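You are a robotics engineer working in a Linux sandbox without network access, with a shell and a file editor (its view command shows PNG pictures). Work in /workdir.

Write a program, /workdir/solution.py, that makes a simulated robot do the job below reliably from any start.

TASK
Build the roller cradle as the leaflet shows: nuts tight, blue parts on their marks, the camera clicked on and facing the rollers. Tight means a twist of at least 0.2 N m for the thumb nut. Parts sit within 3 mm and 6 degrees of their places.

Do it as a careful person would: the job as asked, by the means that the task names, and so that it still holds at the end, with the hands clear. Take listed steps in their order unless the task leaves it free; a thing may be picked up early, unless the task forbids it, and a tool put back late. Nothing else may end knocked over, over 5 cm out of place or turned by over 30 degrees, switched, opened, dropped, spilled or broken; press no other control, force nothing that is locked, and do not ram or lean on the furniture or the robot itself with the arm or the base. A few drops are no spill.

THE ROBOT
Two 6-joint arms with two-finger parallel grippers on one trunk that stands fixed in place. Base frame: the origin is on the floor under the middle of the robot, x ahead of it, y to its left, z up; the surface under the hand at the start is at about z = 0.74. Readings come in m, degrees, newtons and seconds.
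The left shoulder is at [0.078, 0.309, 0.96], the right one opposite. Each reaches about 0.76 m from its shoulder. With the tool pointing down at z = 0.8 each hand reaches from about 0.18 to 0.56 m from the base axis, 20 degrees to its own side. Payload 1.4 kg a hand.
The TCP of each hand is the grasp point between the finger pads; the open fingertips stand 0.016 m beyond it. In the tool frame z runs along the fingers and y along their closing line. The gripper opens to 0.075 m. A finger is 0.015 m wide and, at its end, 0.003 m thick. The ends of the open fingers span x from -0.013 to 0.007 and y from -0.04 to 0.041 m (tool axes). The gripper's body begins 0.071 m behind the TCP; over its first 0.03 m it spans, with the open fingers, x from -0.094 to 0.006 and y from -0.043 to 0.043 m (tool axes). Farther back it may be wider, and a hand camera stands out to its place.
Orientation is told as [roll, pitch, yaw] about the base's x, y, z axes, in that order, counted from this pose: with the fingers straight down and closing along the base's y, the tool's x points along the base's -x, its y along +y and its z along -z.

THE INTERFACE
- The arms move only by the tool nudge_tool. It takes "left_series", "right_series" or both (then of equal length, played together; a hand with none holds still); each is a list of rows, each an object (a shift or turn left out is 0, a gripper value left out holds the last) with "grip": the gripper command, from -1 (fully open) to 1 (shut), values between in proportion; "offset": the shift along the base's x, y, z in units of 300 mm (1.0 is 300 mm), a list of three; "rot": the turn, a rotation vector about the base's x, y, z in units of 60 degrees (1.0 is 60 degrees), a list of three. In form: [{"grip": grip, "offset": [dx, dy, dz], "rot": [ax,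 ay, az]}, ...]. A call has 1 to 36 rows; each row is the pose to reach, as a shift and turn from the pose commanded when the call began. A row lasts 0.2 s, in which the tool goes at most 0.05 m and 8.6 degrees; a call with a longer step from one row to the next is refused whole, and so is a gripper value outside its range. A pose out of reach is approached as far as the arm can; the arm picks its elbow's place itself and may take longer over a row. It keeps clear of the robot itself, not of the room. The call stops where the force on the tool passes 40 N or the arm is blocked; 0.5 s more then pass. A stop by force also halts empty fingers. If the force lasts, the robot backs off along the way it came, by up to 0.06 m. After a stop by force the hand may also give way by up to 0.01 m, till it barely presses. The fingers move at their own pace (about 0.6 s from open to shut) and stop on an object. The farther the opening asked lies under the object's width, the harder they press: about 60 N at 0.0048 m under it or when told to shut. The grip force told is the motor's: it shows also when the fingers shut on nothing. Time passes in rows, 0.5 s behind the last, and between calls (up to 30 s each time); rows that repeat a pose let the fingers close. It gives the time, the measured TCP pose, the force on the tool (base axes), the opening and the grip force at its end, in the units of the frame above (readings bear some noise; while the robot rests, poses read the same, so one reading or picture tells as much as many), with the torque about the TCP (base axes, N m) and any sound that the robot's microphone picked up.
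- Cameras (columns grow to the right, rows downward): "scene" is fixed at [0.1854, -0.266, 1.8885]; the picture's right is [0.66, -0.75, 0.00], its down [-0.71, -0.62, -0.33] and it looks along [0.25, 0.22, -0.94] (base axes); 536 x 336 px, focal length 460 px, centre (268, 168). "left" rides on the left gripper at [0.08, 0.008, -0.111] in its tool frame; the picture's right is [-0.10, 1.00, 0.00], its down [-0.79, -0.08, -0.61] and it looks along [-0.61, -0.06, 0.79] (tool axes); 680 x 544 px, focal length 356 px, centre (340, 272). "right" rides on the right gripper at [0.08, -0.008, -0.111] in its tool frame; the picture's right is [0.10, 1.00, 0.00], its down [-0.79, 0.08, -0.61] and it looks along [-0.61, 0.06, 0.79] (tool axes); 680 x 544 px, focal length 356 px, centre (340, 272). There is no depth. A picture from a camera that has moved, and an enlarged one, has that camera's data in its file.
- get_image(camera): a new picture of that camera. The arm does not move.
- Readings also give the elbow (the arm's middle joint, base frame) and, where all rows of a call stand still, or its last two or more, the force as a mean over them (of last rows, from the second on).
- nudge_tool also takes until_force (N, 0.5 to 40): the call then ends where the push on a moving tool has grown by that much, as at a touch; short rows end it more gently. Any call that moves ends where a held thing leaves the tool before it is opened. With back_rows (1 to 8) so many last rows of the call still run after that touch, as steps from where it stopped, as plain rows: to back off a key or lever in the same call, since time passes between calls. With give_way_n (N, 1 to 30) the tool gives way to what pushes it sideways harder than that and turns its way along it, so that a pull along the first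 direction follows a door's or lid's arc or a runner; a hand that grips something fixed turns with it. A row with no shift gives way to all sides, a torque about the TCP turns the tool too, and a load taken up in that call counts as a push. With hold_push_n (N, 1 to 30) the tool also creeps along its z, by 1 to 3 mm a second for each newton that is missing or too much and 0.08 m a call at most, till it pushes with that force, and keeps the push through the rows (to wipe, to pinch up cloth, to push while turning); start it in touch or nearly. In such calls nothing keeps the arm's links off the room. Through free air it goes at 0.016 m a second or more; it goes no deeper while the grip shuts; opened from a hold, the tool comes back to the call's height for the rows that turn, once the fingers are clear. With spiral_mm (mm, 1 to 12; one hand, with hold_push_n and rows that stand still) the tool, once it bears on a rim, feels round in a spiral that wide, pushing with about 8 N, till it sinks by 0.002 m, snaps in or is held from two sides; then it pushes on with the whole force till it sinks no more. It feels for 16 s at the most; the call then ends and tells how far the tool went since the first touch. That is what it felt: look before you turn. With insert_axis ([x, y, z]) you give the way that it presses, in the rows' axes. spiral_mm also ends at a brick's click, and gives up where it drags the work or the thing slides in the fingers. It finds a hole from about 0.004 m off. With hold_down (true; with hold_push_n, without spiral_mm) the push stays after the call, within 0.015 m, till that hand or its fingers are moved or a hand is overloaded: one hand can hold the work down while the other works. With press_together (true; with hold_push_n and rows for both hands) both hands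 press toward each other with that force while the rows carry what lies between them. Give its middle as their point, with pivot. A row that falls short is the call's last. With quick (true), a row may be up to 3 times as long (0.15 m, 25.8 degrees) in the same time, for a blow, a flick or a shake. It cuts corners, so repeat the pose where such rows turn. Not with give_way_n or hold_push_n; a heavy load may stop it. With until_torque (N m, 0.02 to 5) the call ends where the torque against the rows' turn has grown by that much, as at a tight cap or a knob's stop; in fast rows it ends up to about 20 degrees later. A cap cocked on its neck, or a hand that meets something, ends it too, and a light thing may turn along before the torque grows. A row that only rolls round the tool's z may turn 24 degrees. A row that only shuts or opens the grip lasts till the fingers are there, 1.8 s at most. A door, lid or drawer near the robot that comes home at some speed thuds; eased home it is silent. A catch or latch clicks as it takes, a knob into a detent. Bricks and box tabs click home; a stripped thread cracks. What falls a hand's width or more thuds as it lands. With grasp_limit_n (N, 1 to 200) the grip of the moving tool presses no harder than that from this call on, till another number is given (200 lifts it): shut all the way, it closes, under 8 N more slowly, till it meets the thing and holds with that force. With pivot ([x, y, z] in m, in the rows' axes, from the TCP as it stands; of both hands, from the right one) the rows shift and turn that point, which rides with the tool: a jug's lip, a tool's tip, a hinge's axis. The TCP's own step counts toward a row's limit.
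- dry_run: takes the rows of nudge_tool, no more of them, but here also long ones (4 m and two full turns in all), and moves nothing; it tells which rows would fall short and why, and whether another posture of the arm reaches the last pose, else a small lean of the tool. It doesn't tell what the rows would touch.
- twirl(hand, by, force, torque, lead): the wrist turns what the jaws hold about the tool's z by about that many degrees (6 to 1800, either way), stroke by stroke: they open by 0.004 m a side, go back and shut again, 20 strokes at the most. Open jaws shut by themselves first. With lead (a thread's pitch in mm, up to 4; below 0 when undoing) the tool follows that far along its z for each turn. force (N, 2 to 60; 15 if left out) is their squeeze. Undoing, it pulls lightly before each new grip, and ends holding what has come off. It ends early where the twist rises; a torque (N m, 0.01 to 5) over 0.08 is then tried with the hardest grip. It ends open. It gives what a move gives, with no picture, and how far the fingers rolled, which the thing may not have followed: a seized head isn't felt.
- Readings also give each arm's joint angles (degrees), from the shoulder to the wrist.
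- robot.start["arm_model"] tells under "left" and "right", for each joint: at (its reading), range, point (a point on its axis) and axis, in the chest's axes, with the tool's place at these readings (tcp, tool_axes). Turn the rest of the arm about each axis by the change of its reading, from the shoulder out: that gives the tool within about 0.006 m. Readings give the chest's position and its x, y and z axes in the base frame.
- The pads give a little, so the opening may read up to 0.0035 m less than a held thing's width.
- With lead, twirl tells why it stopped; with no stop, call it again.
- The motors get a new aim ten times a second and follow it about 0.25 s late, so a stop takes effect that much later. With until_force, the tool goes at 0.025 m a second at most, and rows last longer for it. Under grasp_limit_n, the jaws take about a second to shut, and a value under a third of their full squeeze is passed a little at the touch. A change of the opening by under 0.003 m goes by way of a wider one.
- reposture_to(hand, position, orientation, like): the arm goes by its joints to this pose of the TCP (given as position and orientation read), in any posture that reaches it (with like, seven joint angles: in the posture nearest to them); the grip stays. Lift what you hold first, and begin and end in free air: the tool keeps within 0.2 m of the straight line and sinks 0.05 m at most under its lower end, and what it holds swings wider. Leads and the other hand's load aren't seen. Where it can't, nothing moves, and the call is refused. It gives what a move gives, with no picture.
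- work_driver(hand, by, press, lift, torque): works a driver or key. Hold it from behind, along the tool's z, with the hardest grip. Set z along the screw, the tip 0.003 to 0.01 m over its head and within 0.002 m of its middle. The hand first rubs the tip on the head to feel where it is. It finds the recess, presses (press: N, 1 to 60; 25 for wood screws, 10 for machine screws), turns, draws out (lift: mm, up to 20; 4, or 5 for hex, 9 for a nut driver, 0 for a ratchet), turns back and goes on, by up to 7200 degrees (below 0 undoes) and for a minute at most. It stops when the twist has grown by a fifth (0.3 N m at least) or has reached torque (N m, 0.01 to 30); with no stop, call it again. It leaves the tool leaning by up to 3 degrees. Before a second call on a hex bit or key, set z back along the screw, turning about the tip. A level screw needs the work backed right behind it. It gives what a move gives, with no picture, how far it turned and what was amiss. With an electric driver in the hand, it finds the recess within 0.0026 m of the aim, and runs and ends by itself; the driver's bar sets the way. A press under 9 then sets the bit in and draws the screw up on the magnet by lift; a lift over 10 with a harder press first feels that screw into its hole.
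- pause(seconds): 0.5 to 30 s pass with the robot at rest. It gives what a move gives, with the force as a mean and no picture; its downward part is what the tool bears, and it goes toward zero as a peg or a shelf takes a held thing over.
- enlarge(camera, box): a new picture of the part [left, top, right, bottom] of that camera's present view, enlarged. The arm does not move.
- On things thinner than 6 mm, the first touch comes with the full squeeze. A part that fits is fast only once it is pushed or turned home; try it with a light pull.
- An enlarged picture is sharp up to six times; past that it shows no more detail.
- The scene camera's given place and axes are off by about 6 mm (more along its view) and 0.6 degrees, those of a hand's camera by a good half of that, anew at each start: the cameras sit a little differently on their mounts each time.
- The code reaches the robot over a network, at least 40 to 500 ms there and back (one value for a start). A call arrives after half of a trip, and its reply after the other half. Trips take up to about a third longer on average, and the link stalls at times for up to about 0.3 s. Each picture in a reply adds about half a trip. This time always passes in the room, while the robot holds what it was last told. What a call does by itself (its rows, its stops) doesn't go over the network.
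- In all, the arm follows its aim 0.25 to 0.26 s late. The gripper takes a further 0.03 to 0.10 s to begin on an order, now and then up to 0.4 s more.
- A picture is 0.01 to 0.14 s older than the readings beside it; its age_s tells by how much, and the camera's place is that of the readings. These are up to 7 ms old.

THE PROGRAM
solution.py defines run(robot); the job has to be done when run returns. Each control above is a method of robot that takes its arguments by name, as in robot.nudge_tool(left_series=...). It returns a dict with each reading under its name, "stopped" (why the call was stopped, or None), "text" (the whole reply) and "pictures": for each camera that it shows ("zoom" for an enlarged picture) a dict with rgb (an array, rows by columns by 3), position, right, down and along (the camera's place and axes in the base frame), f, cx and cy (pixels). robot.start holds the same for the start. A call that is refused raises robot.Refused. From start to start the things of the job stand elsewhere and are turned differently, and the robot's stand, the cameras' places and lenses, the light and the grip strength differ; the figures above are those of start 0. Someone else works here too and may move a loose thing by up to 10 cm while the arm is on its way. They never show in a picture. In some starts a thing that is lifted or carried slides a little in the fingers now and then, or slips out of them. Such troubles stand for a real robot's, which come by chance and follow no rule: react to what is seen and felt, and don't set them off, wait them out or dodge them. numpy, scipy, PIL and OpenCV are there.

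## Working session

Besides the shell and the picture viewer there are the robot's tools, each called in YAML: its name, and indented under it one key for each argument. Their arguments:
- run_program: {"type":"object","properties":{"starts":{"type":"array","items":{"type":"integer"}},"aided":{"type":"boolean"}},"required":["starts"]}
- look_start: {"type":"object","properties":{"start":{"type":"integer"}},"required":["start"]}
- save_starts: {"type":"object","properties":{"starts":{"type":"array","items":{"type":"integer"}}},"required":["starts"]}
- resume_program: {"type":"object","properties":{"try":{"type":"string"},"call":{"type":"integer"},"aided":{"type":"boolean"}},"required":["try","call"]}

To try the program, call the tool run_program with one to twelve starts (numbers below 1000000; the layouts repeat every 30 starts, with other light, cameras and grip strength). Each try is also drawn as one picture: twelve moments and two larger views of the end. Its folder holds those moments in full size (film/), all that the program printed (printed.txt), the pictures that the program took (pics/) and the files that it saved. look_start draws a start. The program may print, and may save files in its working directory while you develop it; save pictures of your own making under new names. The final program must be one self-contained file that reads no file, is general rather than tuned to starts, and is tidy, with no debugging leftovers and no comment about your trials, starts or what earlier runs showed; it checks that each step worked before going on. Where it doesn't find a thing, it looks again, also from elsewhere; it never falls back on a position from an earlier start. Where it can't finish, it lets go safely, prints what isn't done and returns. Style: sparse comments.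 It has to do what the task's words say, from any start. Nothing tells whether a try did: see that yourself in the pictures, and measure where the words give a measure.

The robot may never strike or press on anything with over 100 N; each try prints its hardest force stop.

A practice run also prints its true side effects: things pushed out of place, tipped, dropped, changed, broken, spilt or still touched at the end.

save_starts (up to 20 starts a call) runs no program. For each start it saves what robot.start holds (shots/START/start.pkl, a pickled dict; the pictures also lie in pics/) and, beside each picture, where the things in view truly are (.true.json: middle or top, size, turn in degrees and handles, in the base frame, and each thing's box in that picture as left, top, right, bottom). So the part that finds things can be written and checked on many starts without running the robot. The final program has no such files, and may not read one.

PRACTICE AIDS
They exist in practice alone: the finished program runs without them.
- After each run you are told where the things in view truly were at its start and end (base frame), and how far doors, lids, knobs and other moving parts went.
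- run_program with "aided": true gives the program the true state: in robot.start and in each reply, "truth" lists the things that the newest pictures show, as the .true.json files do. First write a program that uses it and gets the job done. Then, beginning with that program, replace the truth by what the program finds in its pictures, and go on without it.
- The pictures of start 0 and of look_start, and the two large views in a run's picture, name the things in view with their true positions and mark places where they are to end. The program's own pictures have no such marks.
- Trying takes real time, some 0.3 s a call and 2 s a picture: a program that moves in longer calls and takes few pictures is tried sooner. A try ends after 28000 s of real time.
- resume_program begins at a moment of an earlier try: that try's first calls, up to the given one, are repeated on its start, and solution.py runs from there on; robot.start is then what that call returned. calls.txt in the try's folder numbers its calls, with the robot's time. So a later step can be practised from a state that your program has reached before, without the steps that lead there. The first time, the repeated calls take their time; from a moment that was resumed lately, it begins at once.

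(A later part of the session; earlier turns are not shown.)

View /workdir/v/a.png

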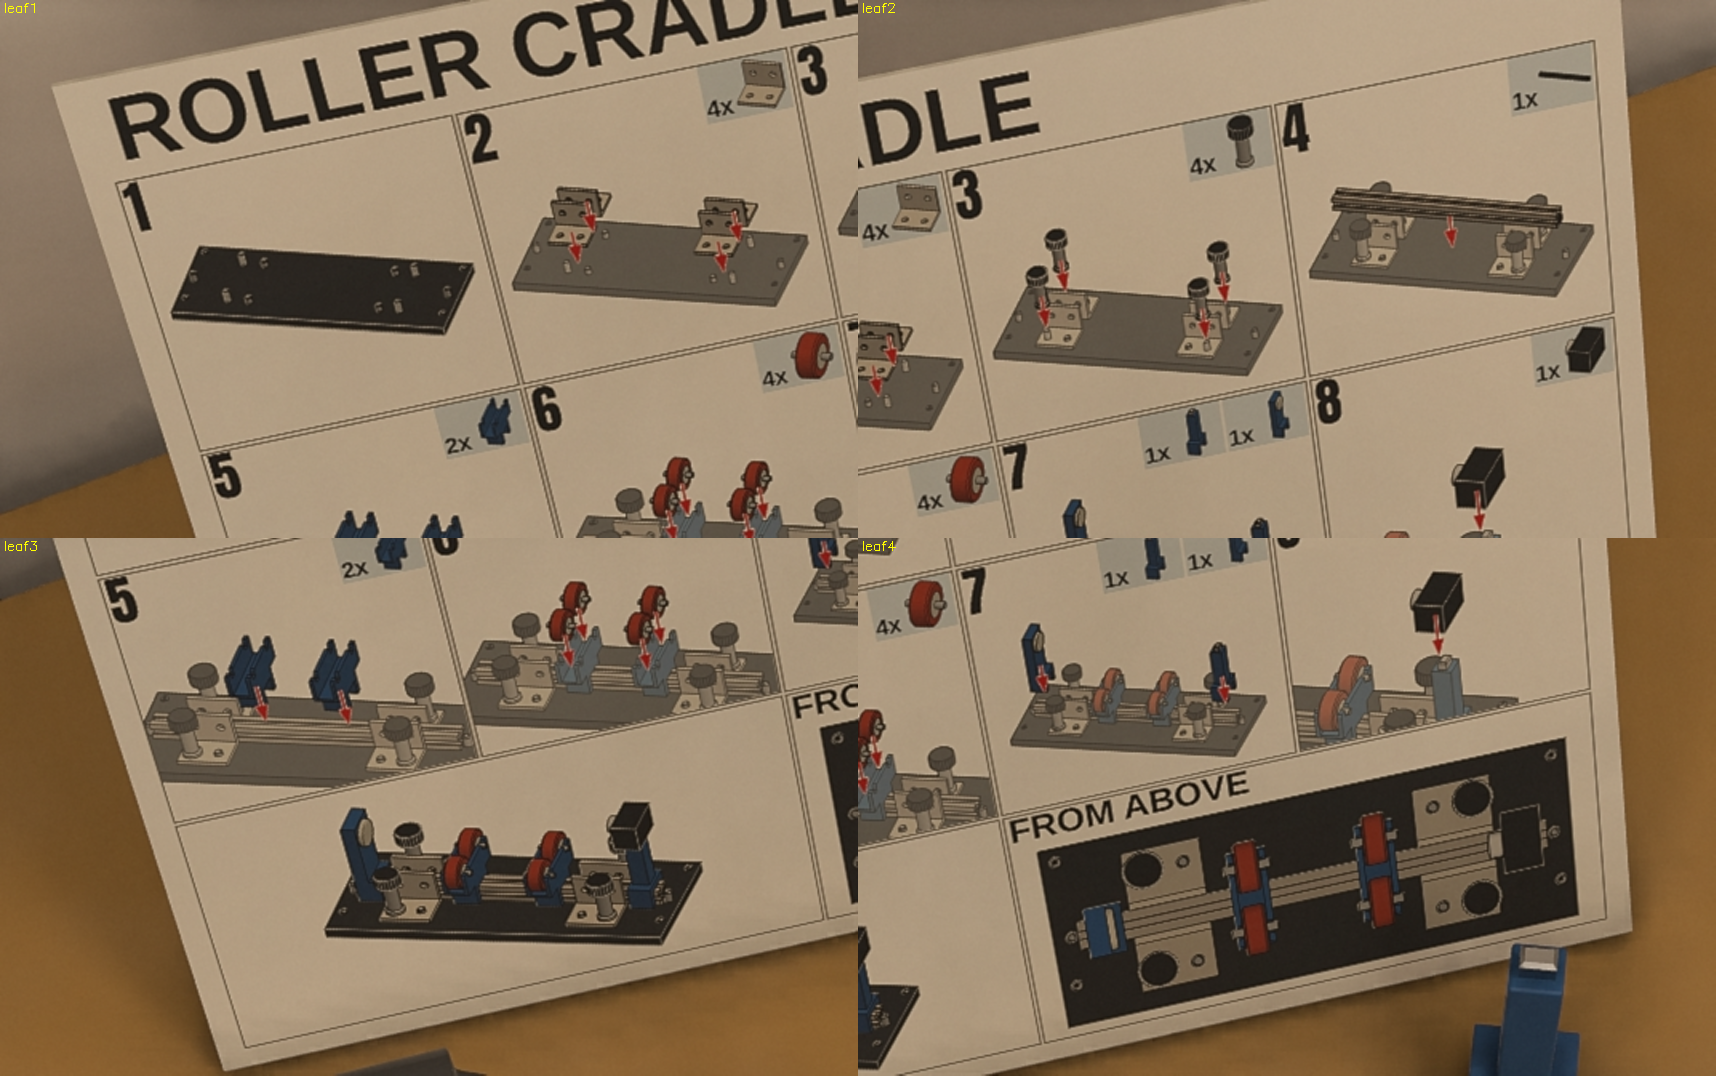

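View /workdir/v/b.png

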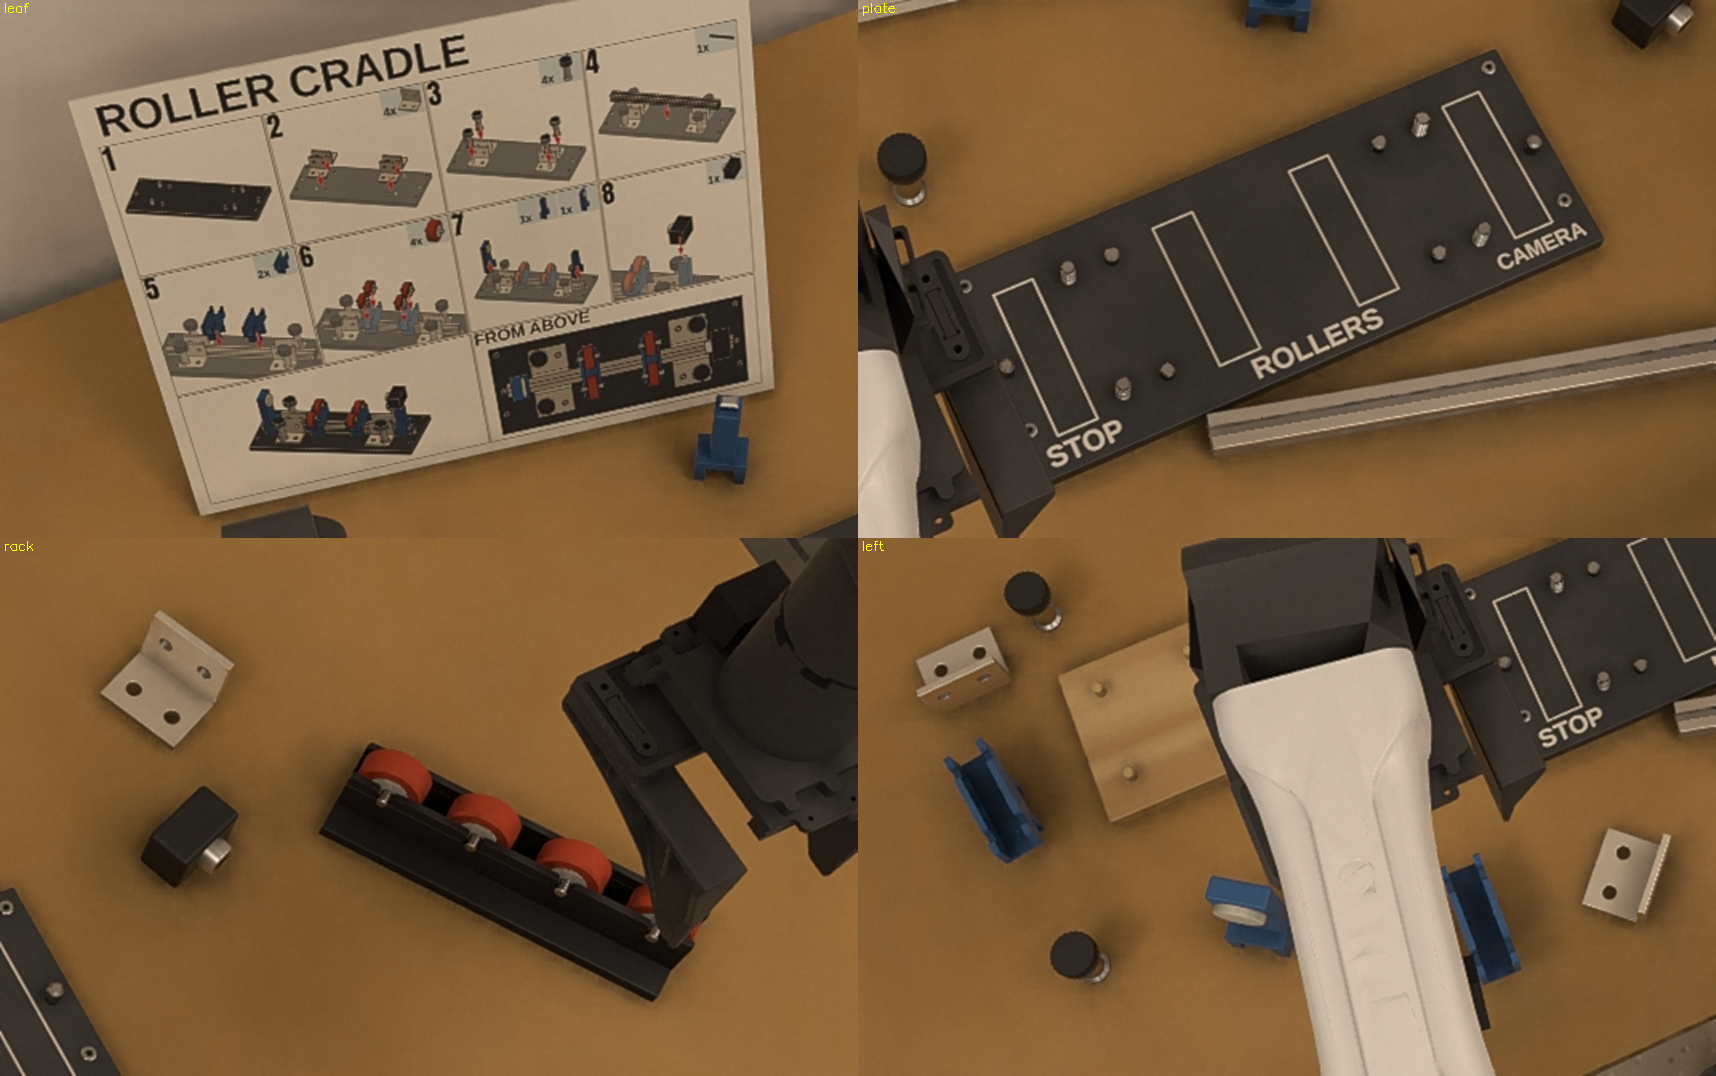

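View /workdir/runs/003_start7/film.png

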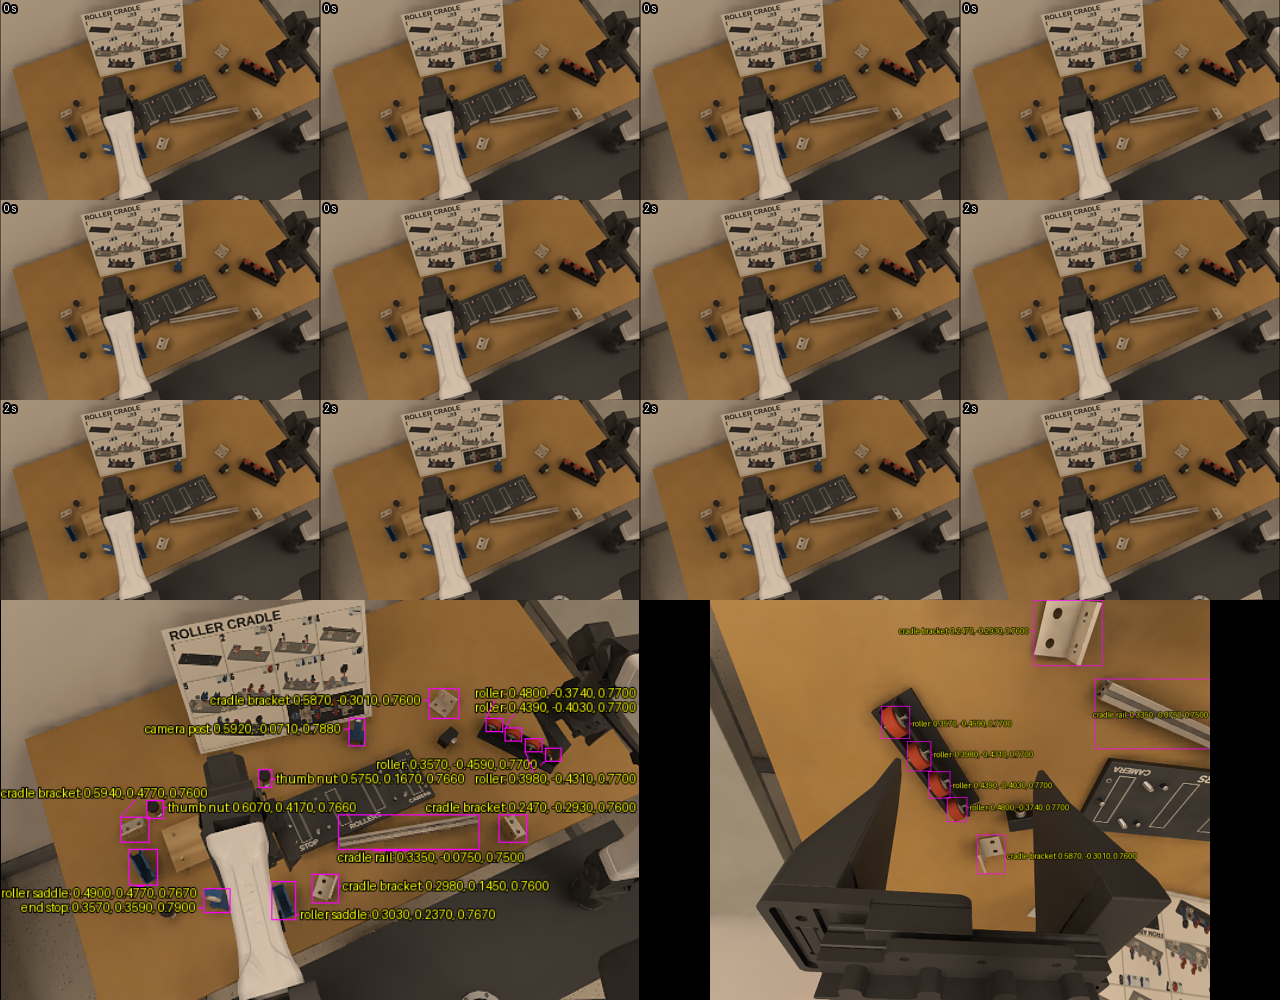

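```bash
cd /workdir && cat > tr.py <<'EOF'
import json, pickle, numpy as np
def truth(i):
    out=[]
    for c in ('scene','left','right'):
        for t in json.load(open(f'shots/{i}/pics/000_{c}.true.json'))['things']:
            if not any(o['name']==t['name'] and o.get('centre')==t.get('centre') for o in out): out.append(t)
    return out
def start(i): return pickle.load(open(f'shots/{i}/start.pkl','rb'))
EOF
python3 -c "
from tr import *
import collections
D=collections.defaultdict(list)
for i in range(30):
    for t in truth(i): D[t['name']].append((i,t))
for n,l in D.items():
    c=np.array([t.get('centre',t.get('top')) for i,t in l])
    print(n,len(l),c.min(0),c.max(0),set(tuple(t['size']) for i,t in l), set(t.get('tilt') for i,t in l), collections.Counter(t['foot_top_z'][0] for i,t in l))
    print('   ',l[0])
for i in range(40):
    s=start(i); p=s['pictures']
    print(i,p['scene']['position'],p['scene']['along'],p['scene']['f'],p['left']['f'],p['right']['f'],s['left_position'],s['right_position'],s['chest position'],s['chest axes'][0])
"

```

```text
cradle bracket 120 [ 0.242 -0.634  0.76 ] [0.794 0.515 0.76 ] {(0.05, 0.04, 0.04)} {0} Counter({0.74: 120})
    (0, {'name': 'cradle bracket', 'centre': [0.374, 0.243, 0.76], 'size': [0.05, 0.04, 0.04], 'yaw': 165.0, 'tilt': 0, 'foot_top_z': [0.74, 0.78], 'box': [157, 127, 184, 154]})
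cradle rail 30 [ 0.237 -0.294  0.75 ] [0.628 0.156 0.75 ] {(0.31, 0.02, 0.02)} {0} Counter({0.74: 30})
    (0, {'name': 'cradle rail', 'centre': [0.376, -0.254, 0.75], 'size': [0.31, 0.02, 0.02], 'yaw': -105.0, 'tilt': 0, 'foot_top_z': [0.74, 0.76], 'box': [300, 241, 358, 325]})
roller saddle 60 [ 0.219 -0.136  0.767] [0.773 0.539 0.767] {(0.025, 0.07, 0.054)} {0} Counter({0.74: 60})
    (0, {'name': 'roller saddle', 'centre': [0.526, 0.314, 0.767], 'size': [0.025, 0.07, 0.054], 'yaw': 177.0, 'tilt': 0, 'foot_top_z': [0.74, 0.794], 'box': [178, 71, 203, 97]})
roller 120 [ 0.24  -0.548  0.77 ] [ 0.67  -0.275  0.77 ] {(0.031, 0.036, 0.036)} {10} Counter({0.749: 120})
    (0, {'name': 'roller', 'centre': [0.465, -0.401, 0.77], 'size': [0.031, 0.036, 0.036], 'yaw': -94.0, 'tilt': 10, 'foot_top_z': [0.749, 0.791], 'box': [381, 272, 395, 286]})
end stop 30 [ 0.216 -0.126  0.79 ] [0.574 0.491 0.79 ] {(0.024, 0.036, 0.1)} {0} Counter({0.74: 30})
    (0, {'name': 'end stop', 'centre': [0.36, 0.009, 0.79], 'size': [0.024, 0.036, 0.1], 'yaw': -26.0, 'tilt': 0, 'foot_top_z': [0.74, 0.84], 'box': [222, 186, 239, 211]})
camera post 30 [ 0.202 -0.545  0.788] [0.698 0.074 0.788] {(0.024, 0.036, 0.096)} {0} Counter({0.74: 30})
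    (0, {'name': 'camera post', 'centre': [0.545, -0.313, 0.788], 'size': [0.024, 0.036, 0.096], 'yaw': 77.0, 'tilt': 0, 'foot_top_z': [0.74, 0.836], 'box': [367, 220, 389, 240]})
thumb nut 90 [ 0.214 -0.134  0.752] [0.738 0.48  0.778] {(0.027, 0.027, 0.052)} {0, 180, 85, 84} Counter({0.74: 70, 0.752: 18, 0.73: 1, 0.733: 1})
    (0, {'name': 'thumb nut', 'centre': [0.579, 0.386, 0.766], 'size': [0.027, 0.027, 0.052], 'yaw': -156.0, 'tilt': 0, 'foot_top_z': [0.74, 0.792], 'box': [181, 49, 192, 66]})
0 [ 0.1854 -0.266   1.8885] [ 0.2477  0.2179 -0.944 ] 460.5 355.6 355.6 [0.2802, 0.4406, 0.9628] [0.2894, -0.1656, 0.9965] [-0.0001, 0.0001, 0.9601] [1.0, -0.0002, 0.0]
1 [ 0.2065 -1.1326  1.8231] [ 0.2051  0.6779 -0.7059] 461.6 355.6 355.6 [0.276, 0.4448, 1.0032] [0.2483, -0.4822, 0.9624] [0.0001, 0.0001, 0.9602] [1.0, -0.0002, 0.0]
2 [0.2235 0.2488 1.8379] [ 0.2645 -0.2158 -0.9399] 363.7 355.6 355.6 [0.3019, 0.1414, 0.9952] [0.3175, -0.0993, 0.9646] [0.0, -0.0, 0.9599] [1.0, 0.0, 0.0]
3 [0.2826 0.6443 1.5682] [ 0.1578 -0.6145 -0.773 ] 338.8 355.6 355.6 [0.3178, 0.2338, 0.9648] [0.2906, -0.4163, 0.9617] [0.0001, 0.0002, 0.9599] [1.0, -0.0002, 0.0]
4 [ 0.23   -0.2904  1.8339] [ 0.1101  0.2992 -0.9478] 340.0 355.6 355.6 [0.2963, 0.2614, 1.0229] [0.2969, -0.404, 0.9632] [-0.0001, -0.0, 0.9598] [1.0, -0.0002, 0.0]
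5 [0.0761 0.1703 1.8857] [ 0.2393 -0.1061 -0.9651] 427.4 355.6 355.6 [0.2849, 0.1776, 1.0157] [0.2889, -0.4175, 0.9828] [0.0001, -0.0002, 0.9598] [1.0, -0.0002, 0.0]
6 [ 0.1467 -0.0107  1.9334] [ 0.1711 -0.0652 -0.9831] 381.5 355.6 355.6 [0.2791, 0.1854, 1.008] [0.2813, -0.4347, 0.961] [0.0, 0.0001, 0.96] [1.0, 0.0, 0.0]
7 [0.1035 0.2459 1.8464] [ 0.3223 -0.1485 -0.9349] 441.5 355.6 355.6 [0.2994, 0.2537, 1.0328] [0.3067, -0.3797, 0.9602] [0.0, 0.0, 0.9602] [1.0, -0.0002, 0.0]
8 [ 0.1216 -0.2302  1.9276] [ 0.2717  0.145  -0.9514] 398.0 355.6 355.6 [0.3237, 0.2298, 1.0199] [0.2958, -0.4079, 0.9808] [-0.0, 0.0002, 0.9601] [1.0, -0.0002, 0.0]
9 [-0.0296 -0.1656  2.1931] [ 0.3158  0.0501 -0.9475] 461.6 355.6 355.6 [0.2877, 0.1686, 0.9969] [0.2565, -0.0907, 0.9993] [0.0, -0.0001, 0.9601] [1.0, -0.0002, 0.0]
10 [-0.4625  0.8249  2.1553] [ 0.516  -0.4676 -0.7177] 461.6 355.6 355.6 [0.294, 0.1628, 0.9945] [0.2868, -0.4266, 0.9615] [0.0002, 0.0001, 0.9601] [1.0, -0.0002, 0.0]
11 [ 0.2676 -0.1335  1.8555] [ 0.231   0.1654 -0.9588] 357.8 355.6 355.6 [0.23, 0.5001, 0.9637] [0.2899, -0.4231, 1.0119] [-0.0001, -0.0, 0.9601] [1.0, 0.0, 0.0]
12 [0.2002 0.4244 2.1539] [ 0.1641 -0.2165 -0.9624] 415.7 355.6 355.6 [0.2829, 0.2758, 0.9642] [0.3023, -0.3911, 0.9576] [0.0001, 0.0001, 0.9602] [1.0, -0.0002, 0.0]
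13 [-0.1252 -0.1281  2.1959] [ 0.357   0.0697 -0.9315] 461.6 355.6 355.6 [0.2889, 0.4225, 1.0028] [0.3048, -0.2498, 0.9875] [-0.0, 0.0, 0.9601] [1.0, 0.0, 0.0]
14 [0.0812 0.0614 1.8931] [ 0.3188 -0.1065 -0.9418] 313.3 355.6 355.6 [0.2863, 0.4262, 0.9654] [0.2349, -0.4979, 0.9635] [0.0, 0.0001, 0.96] [1.0, -0.0002, 0.0]
15 [ 0.0129 -0.1627  2.1786] [ 0.3588  0.094  -0.9287] 461.6 355.6 355.6 [0.3351, 0.2114, 0.9644] [0.2768, -0.4443, 0.9619] [-0.0001, -0.0, 0.96] [1.0, -0.0002, 0.0]
16 [-0.1544  1.1229  2.1255] [ 0.3135 -0.6177 -0.7212] 461.6 355.6 355.6 [0.3318, 0.2111, 0.9636] [0.2872, -0.4238, 0.9595] [-0.0, 0.0, 0.9598] [1.0, 0.0, 0.0]
17 [ 0.0974 -0.2129  1.8911] [ 0.1935  0.1597 -0.968 ] 373.8 355.6 355.6 [0.3187, 0.1033, 0.9653] [0.3045, -0.1335, 0.9641] [0.0001, 0.0001, 0.9598] [1.0, -0.0002, 0.0]
18 [0.0194 0.2617 2.1676] [ 0.325  -0.2615 -0.9089] 461.6 355.6 355.6 [0.3078, 0.1268, 0.9965] [0.2617, -0.4616, 0.9921] [0.0001, 0.0002, 0.9599] [1.0, -0.0002, 0.0]
19 [ 0.1335 -0.1523  1.8841] [ 0.154   0.1818 -0.9712] 367.2 355.6 355.6 [0.3656, 0.2895, 0.9642] [0.2902, -0.4174, 0.9878] [-0.0001, -0.0001, 0.96] [1.0, -0.0002, 0.0]
20 [0.2527 0.0897 1.8578] [ 0.1895 -0.096  -0.9772] 341.8 355.6 355.6 [0.2931, 0.1594, 0.9885] [0.2865, -0.4303, 0.9623] [0.0, 0.0001, 0.96] [1.0, 0.0, 0.0]
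21 [0.0682 0.2953 2.2229] [ 0.2488 -0.1354 -0.9591] 461.6 355.6 355.6 [0.3177, 0.2729, 0.9644] [0.31, -0.373, 0.9896] [0.0002, 0.0, 0.9601] [1.0, -0.0002, 0.0]
22 [ 0.1408 -0.2548  1.8723] [ 0.132   0.21   -0.9688] 461.6 355.6 355.6 [0.351, 0.1821, 0.9647] [0.2797, -0.4424, 0.9626] [0.0001, 0.0001, 0.9599] [1.0, 0.0, 0.0]
23 [ 0.0363 -0.2853  1.8664] [ 0.2548  0.1203 -0.9595] 412.9 355.6 355.6 [0.3243, 0.0873, 0.9643] [0.2721, -0.1936, 1.0283] [0.0001, -0.0001, 0.9599] [1.0, -0.0002, 0.0]
24 [-0.0563 -1.0355  1.8245] [ 0.2953  0.6073 -0.7375] 461.6 355.6 355.6 [0.3198, 0.0937, 0.9657] [0.3018, -0.1417, 0.9888] [0.0001, 0.0001, 0.9598] [1.0, -0.0002, 0.0]
25 [-0.0317  0.2977  2.2207] [ 0.2859 -0.2213 -0.9324] 461.6 355.6 355.6 [0.3043, 0.1333, 1.0034] [0.2687, -0.4538, 1.0102] [0.0, 0.0001, 0.96] [1.0, -0.0002, 0.0]
26 [ 0.0394 -0.0509  2.2467] [ 0.1823 -0.0494 -0.982 ] 456.3 355.6 355.6 [0.2739, 0.0263, 0.9655] [0.2735, -0.1915, 1.0232] [-0.0001, 0.0, 0.96] [1.0, -0.0002, 0.0]
27 [ 0.2274 -0.1299  1.8906] [ 0.2731  0.1609 -0.9484] 461.6 355.6 355.6 [0.2208, 0.5078, 0.9641] [0.2713, -0.037, 0.9652] [0.0002, -0.0, 0.96] [1.0, -0.0002, 0.0]
28 [0.1867 0.1425 1.8535] [ 0.1587 -0.1185 -0.9802] 289.0 355.6 355.6 [0.3639, 0.2213, 0.9648] [0.278, -0.4405, 0.963] [-0.0, -0.0, 0.9599] [1.0, 0.0, 0.0]
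29 [0.0777 0.0558 1.9091] [ 0.2788 -0.0666 -0.958 ] 424.9 355.6 355.6 [0.257, 0.4713, 0.9625] [0.2701, -0.4527, 1.0094] [0.0001, 0.0, 0.96] [1.0, -0.0002, 0.0]
30 [0.1936 0.1111 1.9075] [ 0.1685 -0.1391 -0.9758] 329.3 355.6 355.6 [0.2804, 0.4386, 0.9928] [0.2456, -0.4874, 0.9636] [-0.0, 0.0002, 0.9599] [1.0, -0.0002, 0.0]
31 [-0.04   -0.312   2.2346] [ 0.3124  0.1675 -0.9351] 461.6 355.6 355.6 [0.2763, 0.4449, 1.0142] [0.2492, -0.4833, 0.962] [-0.0001, 0.0001, 0.9602] [1.0, -0.0002, 0.0]
32 [ 0.2015 -0.0236  1.8945] [ 0.191  -0.0118 -0.9815] 381.9 355.6 355.6 [0.2453, 0.4828, 0.9627] [0.3131, -0.112, 0.9645] [0.0, -0.0001, 0.9599] [1.0, 0.0, 0.0]
33 [0.0342 0.0276 2.2057] [ 0.2326 -0.047  -0.9714] 461.6 355.6 355.6 [0.2815, 0.1826, 1.0093] [0.2669, -0.0636, 0.9645] [-0.0001, 0.0, 0.9599] [1.0, 0.0, 0.0]
34 [ 0.1569 -0.4863  2.1309] [ 0.1194  0.3225 -0.939 ] 400.8 355.6 355.6 [0.2983, 0.2589, 1.0171] [0.2975, -0.4027, 0.9633] [0.0001, 0.0002, 0.9601] [1.0, -0.0002, 0.0]
35 [ 0.0451 -0.175   1.8572] [ 0.3189  0.168  -0.9328] 427.5 355.6 355.6 [0.3363, 0.2088, 0.9644] [0.2909, -0.4185, 0.9602] [-0.0, -0.0002, 0.9601] [1.0, 0.0, 0.0]
36 [-0.2618 -1.1665  2.1636] [ 0.3553  0.5993 -0.7174] 461.6 355.6 355.6 [0.3404, 0.201, 0.9643] [0.2834, -0.4366, 0.9817] [-0.0001, 0.0, 0.9598] [1.0, 0.0, 0.0]
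37 [-0.1041  0.0845  2.1752] [ 0.3933 -0.0157 -0.9193] 461.6 355.6 355.6 [0.275, 0.2811, 1.0003] [0.308, -0.3802, 0.9601] [-0.0001, -0.0, 0.9601] [1.0, -0.0002, 0.0]
38 [ 0.1947 -0.1528  1.9561] [ 0.1916  0.0724 -0.9788] 409.7 355.6 355.6 [0.3457, 0.2809, 0.9648] [0.2943, -0.4069, 0.9598] [-0.0001, -0.0001, 0.9599] [1.0, -0.0002, 0.0]
39 [-0.0283 -0.2137  2.1874] [ 0.31    0.0968 -0.9458] 461.6 355.6 355.6 [0.2941, 0.1575, 1.0251] [0.3131, -0.1141, 0.992] [0.0, -0.0, 0.9601] [1.0, -0.0002, 0.0]
```

View /workdir/v/scenes1.png

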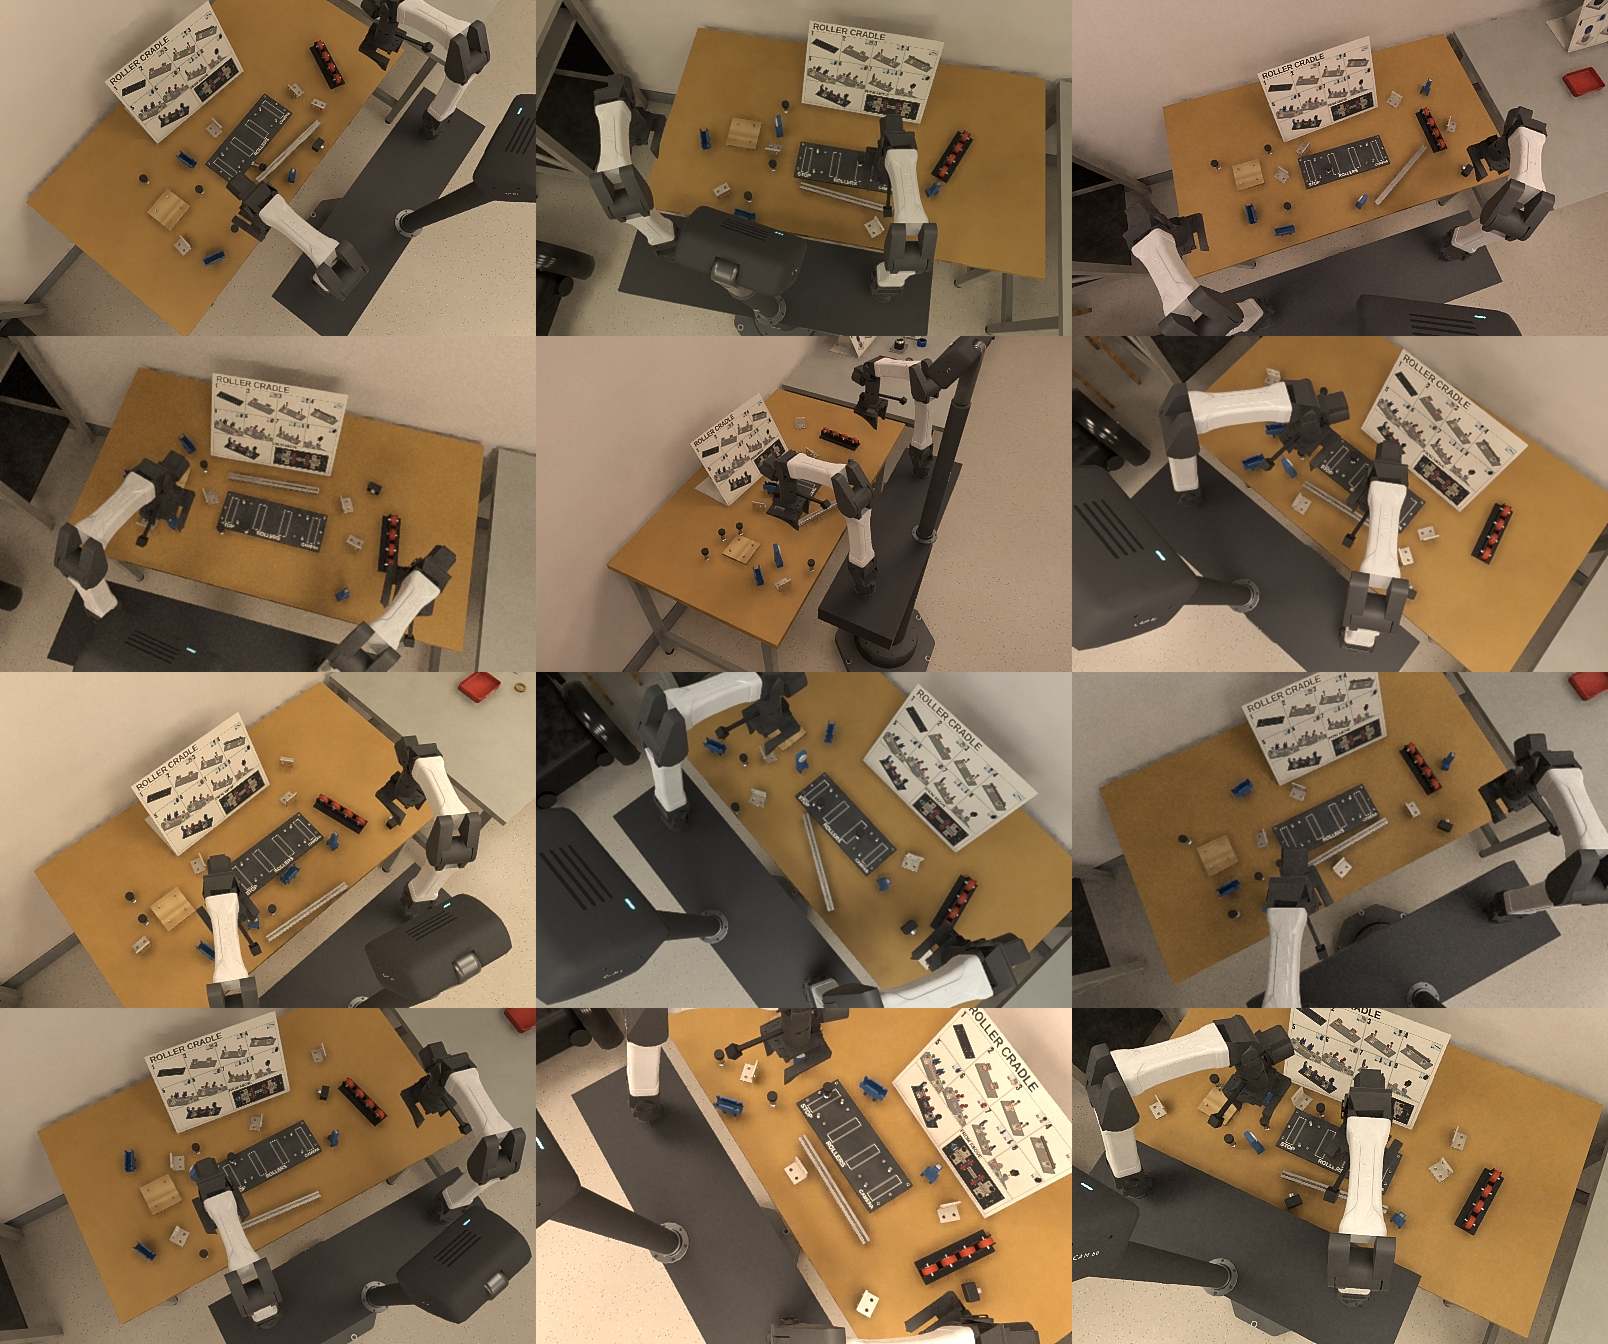

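```bash
cd /workdir && python3 -c "
from tr import *
for i in range(40):
    T=truth(i)
    print(i,[ (t['centre'],t['tilt']) for t in T if t['name']=='thumb nut'])
for i in range(30):
    T=truth(i)
    o=[]
    for t in T:
        c=np.array(t['centre'][:2]); dl=np.linalg.norm(c-[0.06,0.3]); dr=np.linalg.norm(c-[0.06,-0.3])
        o.append('%s %.2f/%.2f'%(t['name'].split()[-1][:3],dl,dr))
    print(i,' '.join(o))
"

```

```text
0 [([0.579, 0.386, 0.766], 0), ([0.564, 0.053, 0.778], 0), ([0.674, 0.088, 0.766], 0)]
1 [([0.693, 0.356, 0.766], 0), ([0.4, 0.318, 0.766], 0), ([0.543, -0.134, 0.778], 0)]
2 [([0.476, 0.16, 0.766], 0), ([0.365, 0.39, 0.766], 0), ([0.674, 0.343, 0.766], 0)]
3 [([0.45, 0.357, 0.766], 0), ([0.591, 0.199, 0.766], 0), ([0.516, 0.286, 0.778], 0)]
4 [([0.585, 0.326, 0.766], 0), ([0.519, 0.18, 0.766], 180), ([0.33, 0.022, 0.766], 0)]
5 [([0.455, 0.276, 0.766], 0), ([0.418, 0.356, 0.778], 0), ([0.57, 0.404, 0.766], 0)]
6 [([0.512, 0.167, 0.766], 0), ([0.39, 0.324, 0.766], 0), ([0.282, 0.258, 0.766], 0)]
7 [([0.575, 0.167, 0.766], 0), ([0.607, 0.417, 0.766], 0), ([0.477, 0.24, 0.766], 0)]
8 [([0.492, 0.27, 0.778], 0), ([0.647, 0.225, 0.766], 0), ([0.513, -0.075, 0.778], 0)]
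9 [([0.266, 0.004, 0.766], 0), ([0.404, 0.032, 0.778], 0), ([0.262, 0.133, 0.766], 0)]
10 [([0.639, 0.366, 0.766], 0), ([0.429, 0.422, 0.766], 0), ([0.345, 0.19, 0.766], 0)]
11 [([0.547, 0.392, 0.778], 0), ([0.401, 0.403, 0.766], 0), ([0.559, -0.088, 0.778], 0)]
12 [([0.386, 0.337, 0.766], 0), ([0.738, 0.392, 0.766], 0), ([0.564, 0.306, 0.766], 0)]
13 [([0.627, 0.096, 0.766], 0), ([0.283, 0.149, 0.766], 0), ([0.404, 0.094, 0.766], 0)]
14 [([0.385, 0.155, 0.766], 0), ([0.479, -0.03, 0.778], 0), ([0.628, 0.375, 0.766], 0)]
15 [([0.454, 0.304, 0.766], 0), ([0.423, 0.101, 0.766], 0), ([0.622, 0.221, 0.766], 0)]
16 [([0.281, 0.239, 0.766], 0), ([0.649, 0.365, 0.766], 0), ([0.646, 0.26, 0.766], 0)]
17 [([0.382, 0.18, 0.766], 0), ([0.592, 0.266, 0.766], 0), ([0.476, 0.042, 0.778], 0)]
18 [([0.58, 0.31, 0.766], 0), ([0.395, 0.065, 0.766], 180), ([0.348, -0.016, 0.766], 0)]
19 [([0.214, 0.254, 0.766], 0), ([0.336, 0.367, 0.766], 0), ([0.425, 0.091, 0.778], 0)]
20 [([0.484, 0.195, 0.766], 0), ([0.478, 0.272, 0.766], 0), ([0.408, 0.391, 0.766], 0)]
21 [([0.549, 0.161, 0.778], 0), ([0.638, 0.248, 0.766], 0), ([0.313, 0.381, 0.766], 0)]
22 [([0.28, 0.38, 0.766], 0), ([0.502, 0.48, 0.766], 0), ([0.465, 0.147, 0.778], 0)]
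23 [([0.429, 0.315, 0.778], 0), ([0.287, 0.188, 0.766], 0), ([0.376, 0.123, 0.766], 0)]
24 [([0.407, -0.031, 0.752], 85), ([0.515, 0.346, 0.766], 0), ([0.683, 0.193, 0.766], 0)]
25 [([0.662, 0.233, 0.766], 0), ([0.535, 0.22, 0.766], 0), ([0.472, -0.068, 0.778], 0)]
26 [([0.286, 0.164, 0.766], 0), ([0.529, 0.077, 0.766], 0), ([0.341, 0.191, 0.766], 0)]
27 [([0.572, 0.084, 0.778], 0), ([0.665, 0.335, 0.778], 0), ([0.515, 0.48, 0.766], 0)]
28 [([0.32, 0.16, 0.766], 0), ([0.313, 0.206, 0.766], 0), ([0.539, 0.08, 0.766], 0)]
29 [([0.677, 0.342, 0.766], 0), ([0.414, 0.126, 0.752], 84), ([0.419, 0.442, 0.766], 0)]
30 [([0.579, 0.386, 0.766], 0), ([0.564, 0.053, 0.778], 0), ([0.674, 0.088, 0.766], 0)]
31 [([0.693, 0.356, 0.766], 0), ([0.4, 0.318, 0.766], 0), ([0.543, -0.134, 0.778], 0)]
32 [([0.476, 0.16, 0.766], 0), ([0.365, 0.39, 0.766], 0), ([0.674, 0.343, 0.766], 0)]
33 [([0.45, 0.357, 0.766], 0), ([0.591, 0.199, 0.766], 0), ([0.516, 0.286, 0.778], 0)]
34 [([0.585, 0.326, 0.766], 0), ([0.519, 0.18, 0.766], 180), ([0.33, 0.022, 0.766], 0)]
35 [([0.455, 0.276, 0.766], 0), ([0.418, 0.356, 0.778], 0), ([0.57, 0.404, 0.766], 0)]
36 [([0.512, 0.167, 0.766], 0), ([0.39, 0.324, 0.766], 0), ([0.282, 0.258, 0.766], 0)]
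37 [([0.575, 0.167, 0.766], 0), ([0.607, 0.417, 0.766], 0), ([0.477, 0.24, 0.766], 0)]
38 [([0.492, 0.27, 0.778], 0), ([0.647, 0.225, 0.766], 0), ([0.513, -0.075, 0.778], 0)]
39 [([0.266, 0.004, 0.766], 0), ([0.404, 0.032, 0.778], 0), ([0.262, 0.133, 0.766], 0)]
0 bra 0.32/0.63 bra 0.43/0.58 bra 0.74/0.62 bra 0.95/0.67 rai 0.64/0.32 sad 0.47/0.77 rol 0.81/0.42 rol 0.84/0.47 sad 0.35/0.52 rol 0.87/0.52 rol 0.90/0.57 sto 0.42/0.43 pos 0.78/0.49 nut 0.53/0.86 nut 0.56/0.62 nut 0.65/0.73
1 bra 0.46/0.51 bra 0.54/0.70 bra 0.83/0.50 bra 0.84/0.57 rai 0.54/0.31 sad 0.68/0.72 rol 0.85/0.41 rol 0.89/0.45 sad 0.42/0.57 rol 0.94/0.50 rol 0.98/0.55 sto 0.43/0.65 pos 0.75/0.32 nut 0.64/0.91 nut 0.34/0.71 nut 0.65/0.51
2 bra 0.29/0.58 bra 0.38/0.69 bra 0.91/0.47 bra 0.64/0.65 rai 0.52/0.39 sad 0.29/0.66 rol 0.71/0.34 rol 0.74/0.39 sad 0.56/0.66 rol 0.77/0.44 rol 0.80/0.49 sto 0.44/0.83 pos 0.82/0.57 nut 0.44/0.62 nut 0.32/0.75 nut 0.62/0.89
3 bra 0.57/0.86 bra 0.48/0.63 bra 0.77/0.32 bra 0.85/0.51 rai 0.29/0.52 sad 0.30/0.42 rol 0.91/0.49 rol 0.93/0.54 sad 0.54/0.60 rol 0.96/0.58 rol 0.99/0.63 sto 0.49/0.30 pos 0.66/0.31 nut 0.39/0.76 nut 0.54/0.73 nut 0.46/0.74
4 bra 0.23/0.73 bra 0.32/0.51 bra 0.76/0.42 bra 0.65/0.33 rai 0.45/0.29 sad 0.29/0.72 rol 0.87/0.40 rol 0.88/0.44 sad 0.39/0.80 rol 0.88/0.47 rol 0.90/0.51 sto 0.28/0.58 pos 0.73/0.30 nut 0.53/0.82 nut 0.47/0.66 nut 0.39/0.42
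5 bra 0.52/0.75 bra 0.51/0.94 bra 0.66/0.42 bra 0.60/0.23 rai 0.29/0.41 sad 0.40/0.86 rol 0.74/0.38 rol 0.76/0.43 sad 0.33/0.60 rol 0.77/0.48 rol 0.80/0.53 sto 0.17/0.57 pos 0.77/0.31 nut 0.40/0.70 nut 0.36/0.75 nut 0.52/0.87
6 bra 0.61/0.89 bra 0.30/0.54 bra 0.68/0.35 bra 0.60/0.22 rai 0.41/0.33 sad 0.27/0.75 rol 0.84/0.39 rol 0.85/0.43 sad 0.45/0.83 rol 0.86/0.47 rol 0.88/0.51 sto 0.27/0.66 pos 0.84/0.30 nut 0.47/0.65 nut 0.33/0.71 nut 0.23/0.60
7 bra 0.56/0.94 bra 0.28/0.50 bra 0.62/0.19 bra 0.80/0.53 rai 0.47/0.36 sad 0.47/0.89 rol 0.82/0.34 rol 0.81/0.36 sad 0.25/0.59 rol 0.80/0.39 rol 0.79/0.43 sto 0.30/0.72 pos 0.65/0.58 nut 0.53/0.70 nut 0.56/0.90 nut 0.42/0.68
8 bra 0.27/0.59 bra 0.64/0.66 bra 1.03/0.66 bra 0.79/0.32 rai 0.46/0.44 sad 0.43/0.37 rol 0.76/0.37 rol 0.80/0.42 sad 0.49/0.83 rol 0.84/0.47 rol 0.88/0.52 sto 0.51/0.79 pos 0.64/0.31 nut 0.43/0.72 nut 0.59/0.79 nut 0.59/0.51
9 bra 0.50/0.61 bra 0.29/0.41 bra 0.86/0.51 bra 0.61/0.21 rai 0.60/0.48 sad 0.38/0.80 rol 0.70/0.20 rol 0.72/0.24 sad 0.55/0.79 rol 0.74/0.29 rol 0.76/0.34 sto 0.17/0.54 pos 0.36/0.30 nut 0.36/0.37 nut 0.44/0.48 nut 0.26/0.48
10 bra 0.51/0.71 bra 0.39/0.60 bra 0.75/0.47 bra 0.64/0.32 rai 0.43/0.38 sad 0.62/0.60 rol 0.76/0.33 rol 0.78/0.38 sad 0.26/0.69 rol 0.80/0.43 rol 0.83/0.48 sto 0.32/0.64 pos 0.91/0.64 nut 0.58/0.88 nut 0.39/0.81 nut 0.31/0.57
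11 bra 0.54/0.78 bra 0.34/0.65 bra 0.86/0.47 bra 0.89/0.60 rai 0.48/0.43 sad 0.27/0.67 rol 0.66/0.33 rol 0.71/0.38 sad 0.62/0.89 rol 0.75/0.42 rol 0.80/0.47 sto 0.38/0.85 pos 0.83/0.59 nut 0.50/0.85 nut 0.36/0.78 nut 0.63/0.54
12 bra 0.47/0.90 bra 0.64/0.73 bra 0.63/0.38 bra 0.69/0.48 rai 0.46/0.46 sad 0.35/0.82 rol 0.73/0.37 rol 0.77/0.42 sad 0.61/0.82 rol 0.81/0.46 rol 0.86/0.51 sto 0.32/0.64 pos 0.36/0.47 nut 0.33/0.72 nut 0.68/0.97 nut 0.50/0.79
13 bra 0.46/0.58 bra 0.24/0.59 bra 0.78/0.51 bra 0.60/0.20 rai 0.54/0.31 sad 0.22/0.47 rol 0.87/0.45 rol 0.91/0.50 sad 0.40/0.75 rol 0.95/0.55 rol 0.99/0.60 sto 0.52/0.62 pos 0.81/0.38 nut 0.60/0.69 nut 0.27/0.50 nut 0.40/0.52
14 bra 0.60/0.64 bra 0.48/0.64 bra 0.94/0.64 bra 0.98/0.53 rai 0.67/0.32 sad 0.34/0.68 rol 0.87/0.43 rol 0.90/0.47 sad 0.27/0.54 rol 0.92/0.52 rol 0.95/0.56 sto 0.48/0.32 pos 1.05/0.68 nut 0.36/0.56 nut 0.53/0.50 nut 0.57/0.88
15 bra 0.33/0.72 bra 0.49/0.66 bra 0.80/0.56 bra 0.76/0.44 rai 0.65/0.63 sad 0.48/0.87 rol 0.84/0.41 rol 0.86/0.46 sad 0.63/0.87 rol 0.88/0.50 rol 0.90/0.55 sto 0.35/0.66 pos 0.67/0.26 nut 0.39/0.72 nut 0.41/0.54 nut 0.57/0.77
16 bra 0.29/0.70 bra 0.61/0.65 bra 1.03/0.68 bra 0.81/0.50 rai 0.46/0.38 sad 0.64/0.60 rol 0.85/0.39 rol 0.88/0.44 sad 0.37/0.76 rol 0.91/0.49 rol 0.94/0.54 sto 0.34/0.66 pos 0.66/0.30 nut 0.23/0.58 nut 0.59/0.89 nut 0.59/0.81
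17 bra 0.30/0.42 bra 0.49/0.88 bra 0.70/0.38 bra 0.64/0.28 rai 0.44/0.38 sad 0.33/0.68 rol 0.87/0.46 rol 0.89/0.50 sad 0.20/0.61 rol 0.91/0.55 rol 0.93/0.60 sto 0.29/0.54 pos 0.60/0.21 nut 0.34/0.58 nut 0.53/0.78 nut 0.49/0.54
18 bra 0.62/0.68 bra 0.47/0.81 bra 0.85/0.57 bra 1.01/0.71 rai 0.46/0.29 sad 0.55/0.38 rol 0.82/0.37 rol 0.83/0.41 sad 0.32/0.60 rol 0.84/0.45 rol 0.86/0.49 sto 0.38/0.46 pos 0.71/0.34 nut 0.52/0.80 nut 0.41/0.50 nut 0.43/0.40
19 bra 0.36/0.73 bra 0.24/0.59 bra 0.82/0.34 bra 0.70/0.46 rai 0.42/0.36 sad 0.55/0.79 rol 0.83/0.42 rol 0.84/0.46 sad 0.28/0.80 rol 0.86/0.50 rol 0.88/0.55 sto 0.41/0.67 pos 0.62/0.35 nut 0.16/0.58 nut 0.28/0.72 nut 0.42/0.53
20 bra 0.54/0.74 bra 0.43/0.46 bra 0.70/0.39 bra 0.68/0.71 rai 0.51/0.48 sad 0.72/0.87 rol 0.81/0.44 rol 0.83/0.49 sad 0.43/0.80 rol 0.86/0.54 rol 0.89/0.59 sto 0.30/0.65 pos 0.90/0.51 nut 0.44/0.65 nut 0.42/0.71 nut 0.36/0.77
21 bra 0.37/0.80 bra 0.57/0.85 bra 0.63/0.66 bra 0.92/0.70 rai 0.32/0.50 sad 0.42/0.91 rol 0.76/0.39 rol 0.78/0.44 sad 0.66/0.99 rol 0.80/0.49 rol 0.82/0.54 sto 0.50/0.77 pos 0.61/0.41 nut 0.51/0.67 nut 0.58/0.80 nut 0.27/0.73
22 bra 0.36/0.39 bra 0.27/0.67 bra 0.75/0.49 bra 0.68/0.20 rai 0.47/0.36 sad 0.55/0.64 rol 0.75/0.37 rol 0.78/0.42 sad 0.18/0.57 rol 0.82/0.47 rol 0.85/0.52 sto 0.39/0.68 pos 0.69/0.52 nut 0.23/0.71 nut 0.48/0.90 nut 0.43/0.60
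23 bra 0.49/0.57 bra 0.27/0.78 bra 0.80/0.41 bra 0.87/0.53 rai 0.49/0.27 sad 0.48/0.72 rol 0.86/0.36 rol 0.89/0.41 sad 0.42/0.61 rol 0.91/0.45 rol 0.94/0.50 sto 0.31/0.48 pos 0.67/0.23 nut 0.37/0.72 nut 0.25/0.54 nut 0.36/0.53
24 bra 0.70/0.59 bra 0.65/0.62 bra 0.93/0.63 bra 1.00/0.48 rai 0.52/0.36 sad 0.27/0.66 rol 0.80/0.32 rol 0.80/0.36 sad 0.29/0.50 rol 0.80/0.39 rol 0.80/0.43 sto 0.55/0.65 pos 0.47/0.30 nut 0.48/0.44 nut 0.46/0.79 nut 0.63/0.79
25 bra 0.36/0.42 bra 0.41/0.85 bra 0.88/0.62 bra 0.73/0.58 rai 0.47/0.41 sad 0.40/0.65 rol 0.85/0.48 rol 0.89/0.53 sad 0.35/0.72 rol 0.93/0.58 rol 0.97/0.63 sto 0.23/0.63 pos 0.74/0.41 nut 0.61/0.80 nut 0.48/0.70 nut 0.55/0.47
26 bra 0.59/0.55 bra 0.56/0.25 bra 0.69/0.50 bra 0.74/0.23 rai 0.60/0.29 sad 0.36/0.57 rol 0.91/0.49 rol 0.94/0.54 sad 0.20/0.60 rol 0.98/0.59 rol 1.02/0.64 sto 0.36/0.47 pos 0.92/0.43 nut 0.26/0.52 nut 0.52/0.60 nut 0.30/0.57
27 bra 0.62/0.80 bra 0.39/0.63 bra 0.88/0.63 bra 0.98/0.74 rai 0.57/0.40 sad 0.52/0.74 rol 0.78/0.42 rol 0.82/0.47 sad 0.51/0.87 rol 0.86/0.52 rol 0.90/0.57 sto 0.37/0.77 pos 0.55/0.33 nut 0.56/0.64 nut 0.61/0.88 nut 0.49/0.90
28 bra 0.63/0.54 bra 0.70/0.81 bra 0.79/0.52 bra 0.79/0.44 rai 0.48/0.33 sad 0.33/0.48 rol 0.86/0.38 rol 0.89/0.43 sad 0.31/0.75 rol 0.92/0.48 rol 0.95/0.53 sto 0.33/0.66 pos 0.35/0.37 nut 0.30/0.53 nut 0.27/0.57 nut 0.53/0.61
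29 bra 0.30/0.56 bra 0.47/0.89 bra 0.71/0.24 bra 0.82/0.38 rai 0.53/0.37 sad 0.25/0.63 rol 0.85/0.47 rol 0.89/0.52 sad 0.57/0.65 rol 0.93/0.57 rol 0.97/0.62 sto 0.33/0.67 pos 0.73/0.57 nut 0.62/0.89 nut 0.39/0.55 nut 0.39/0.82
```

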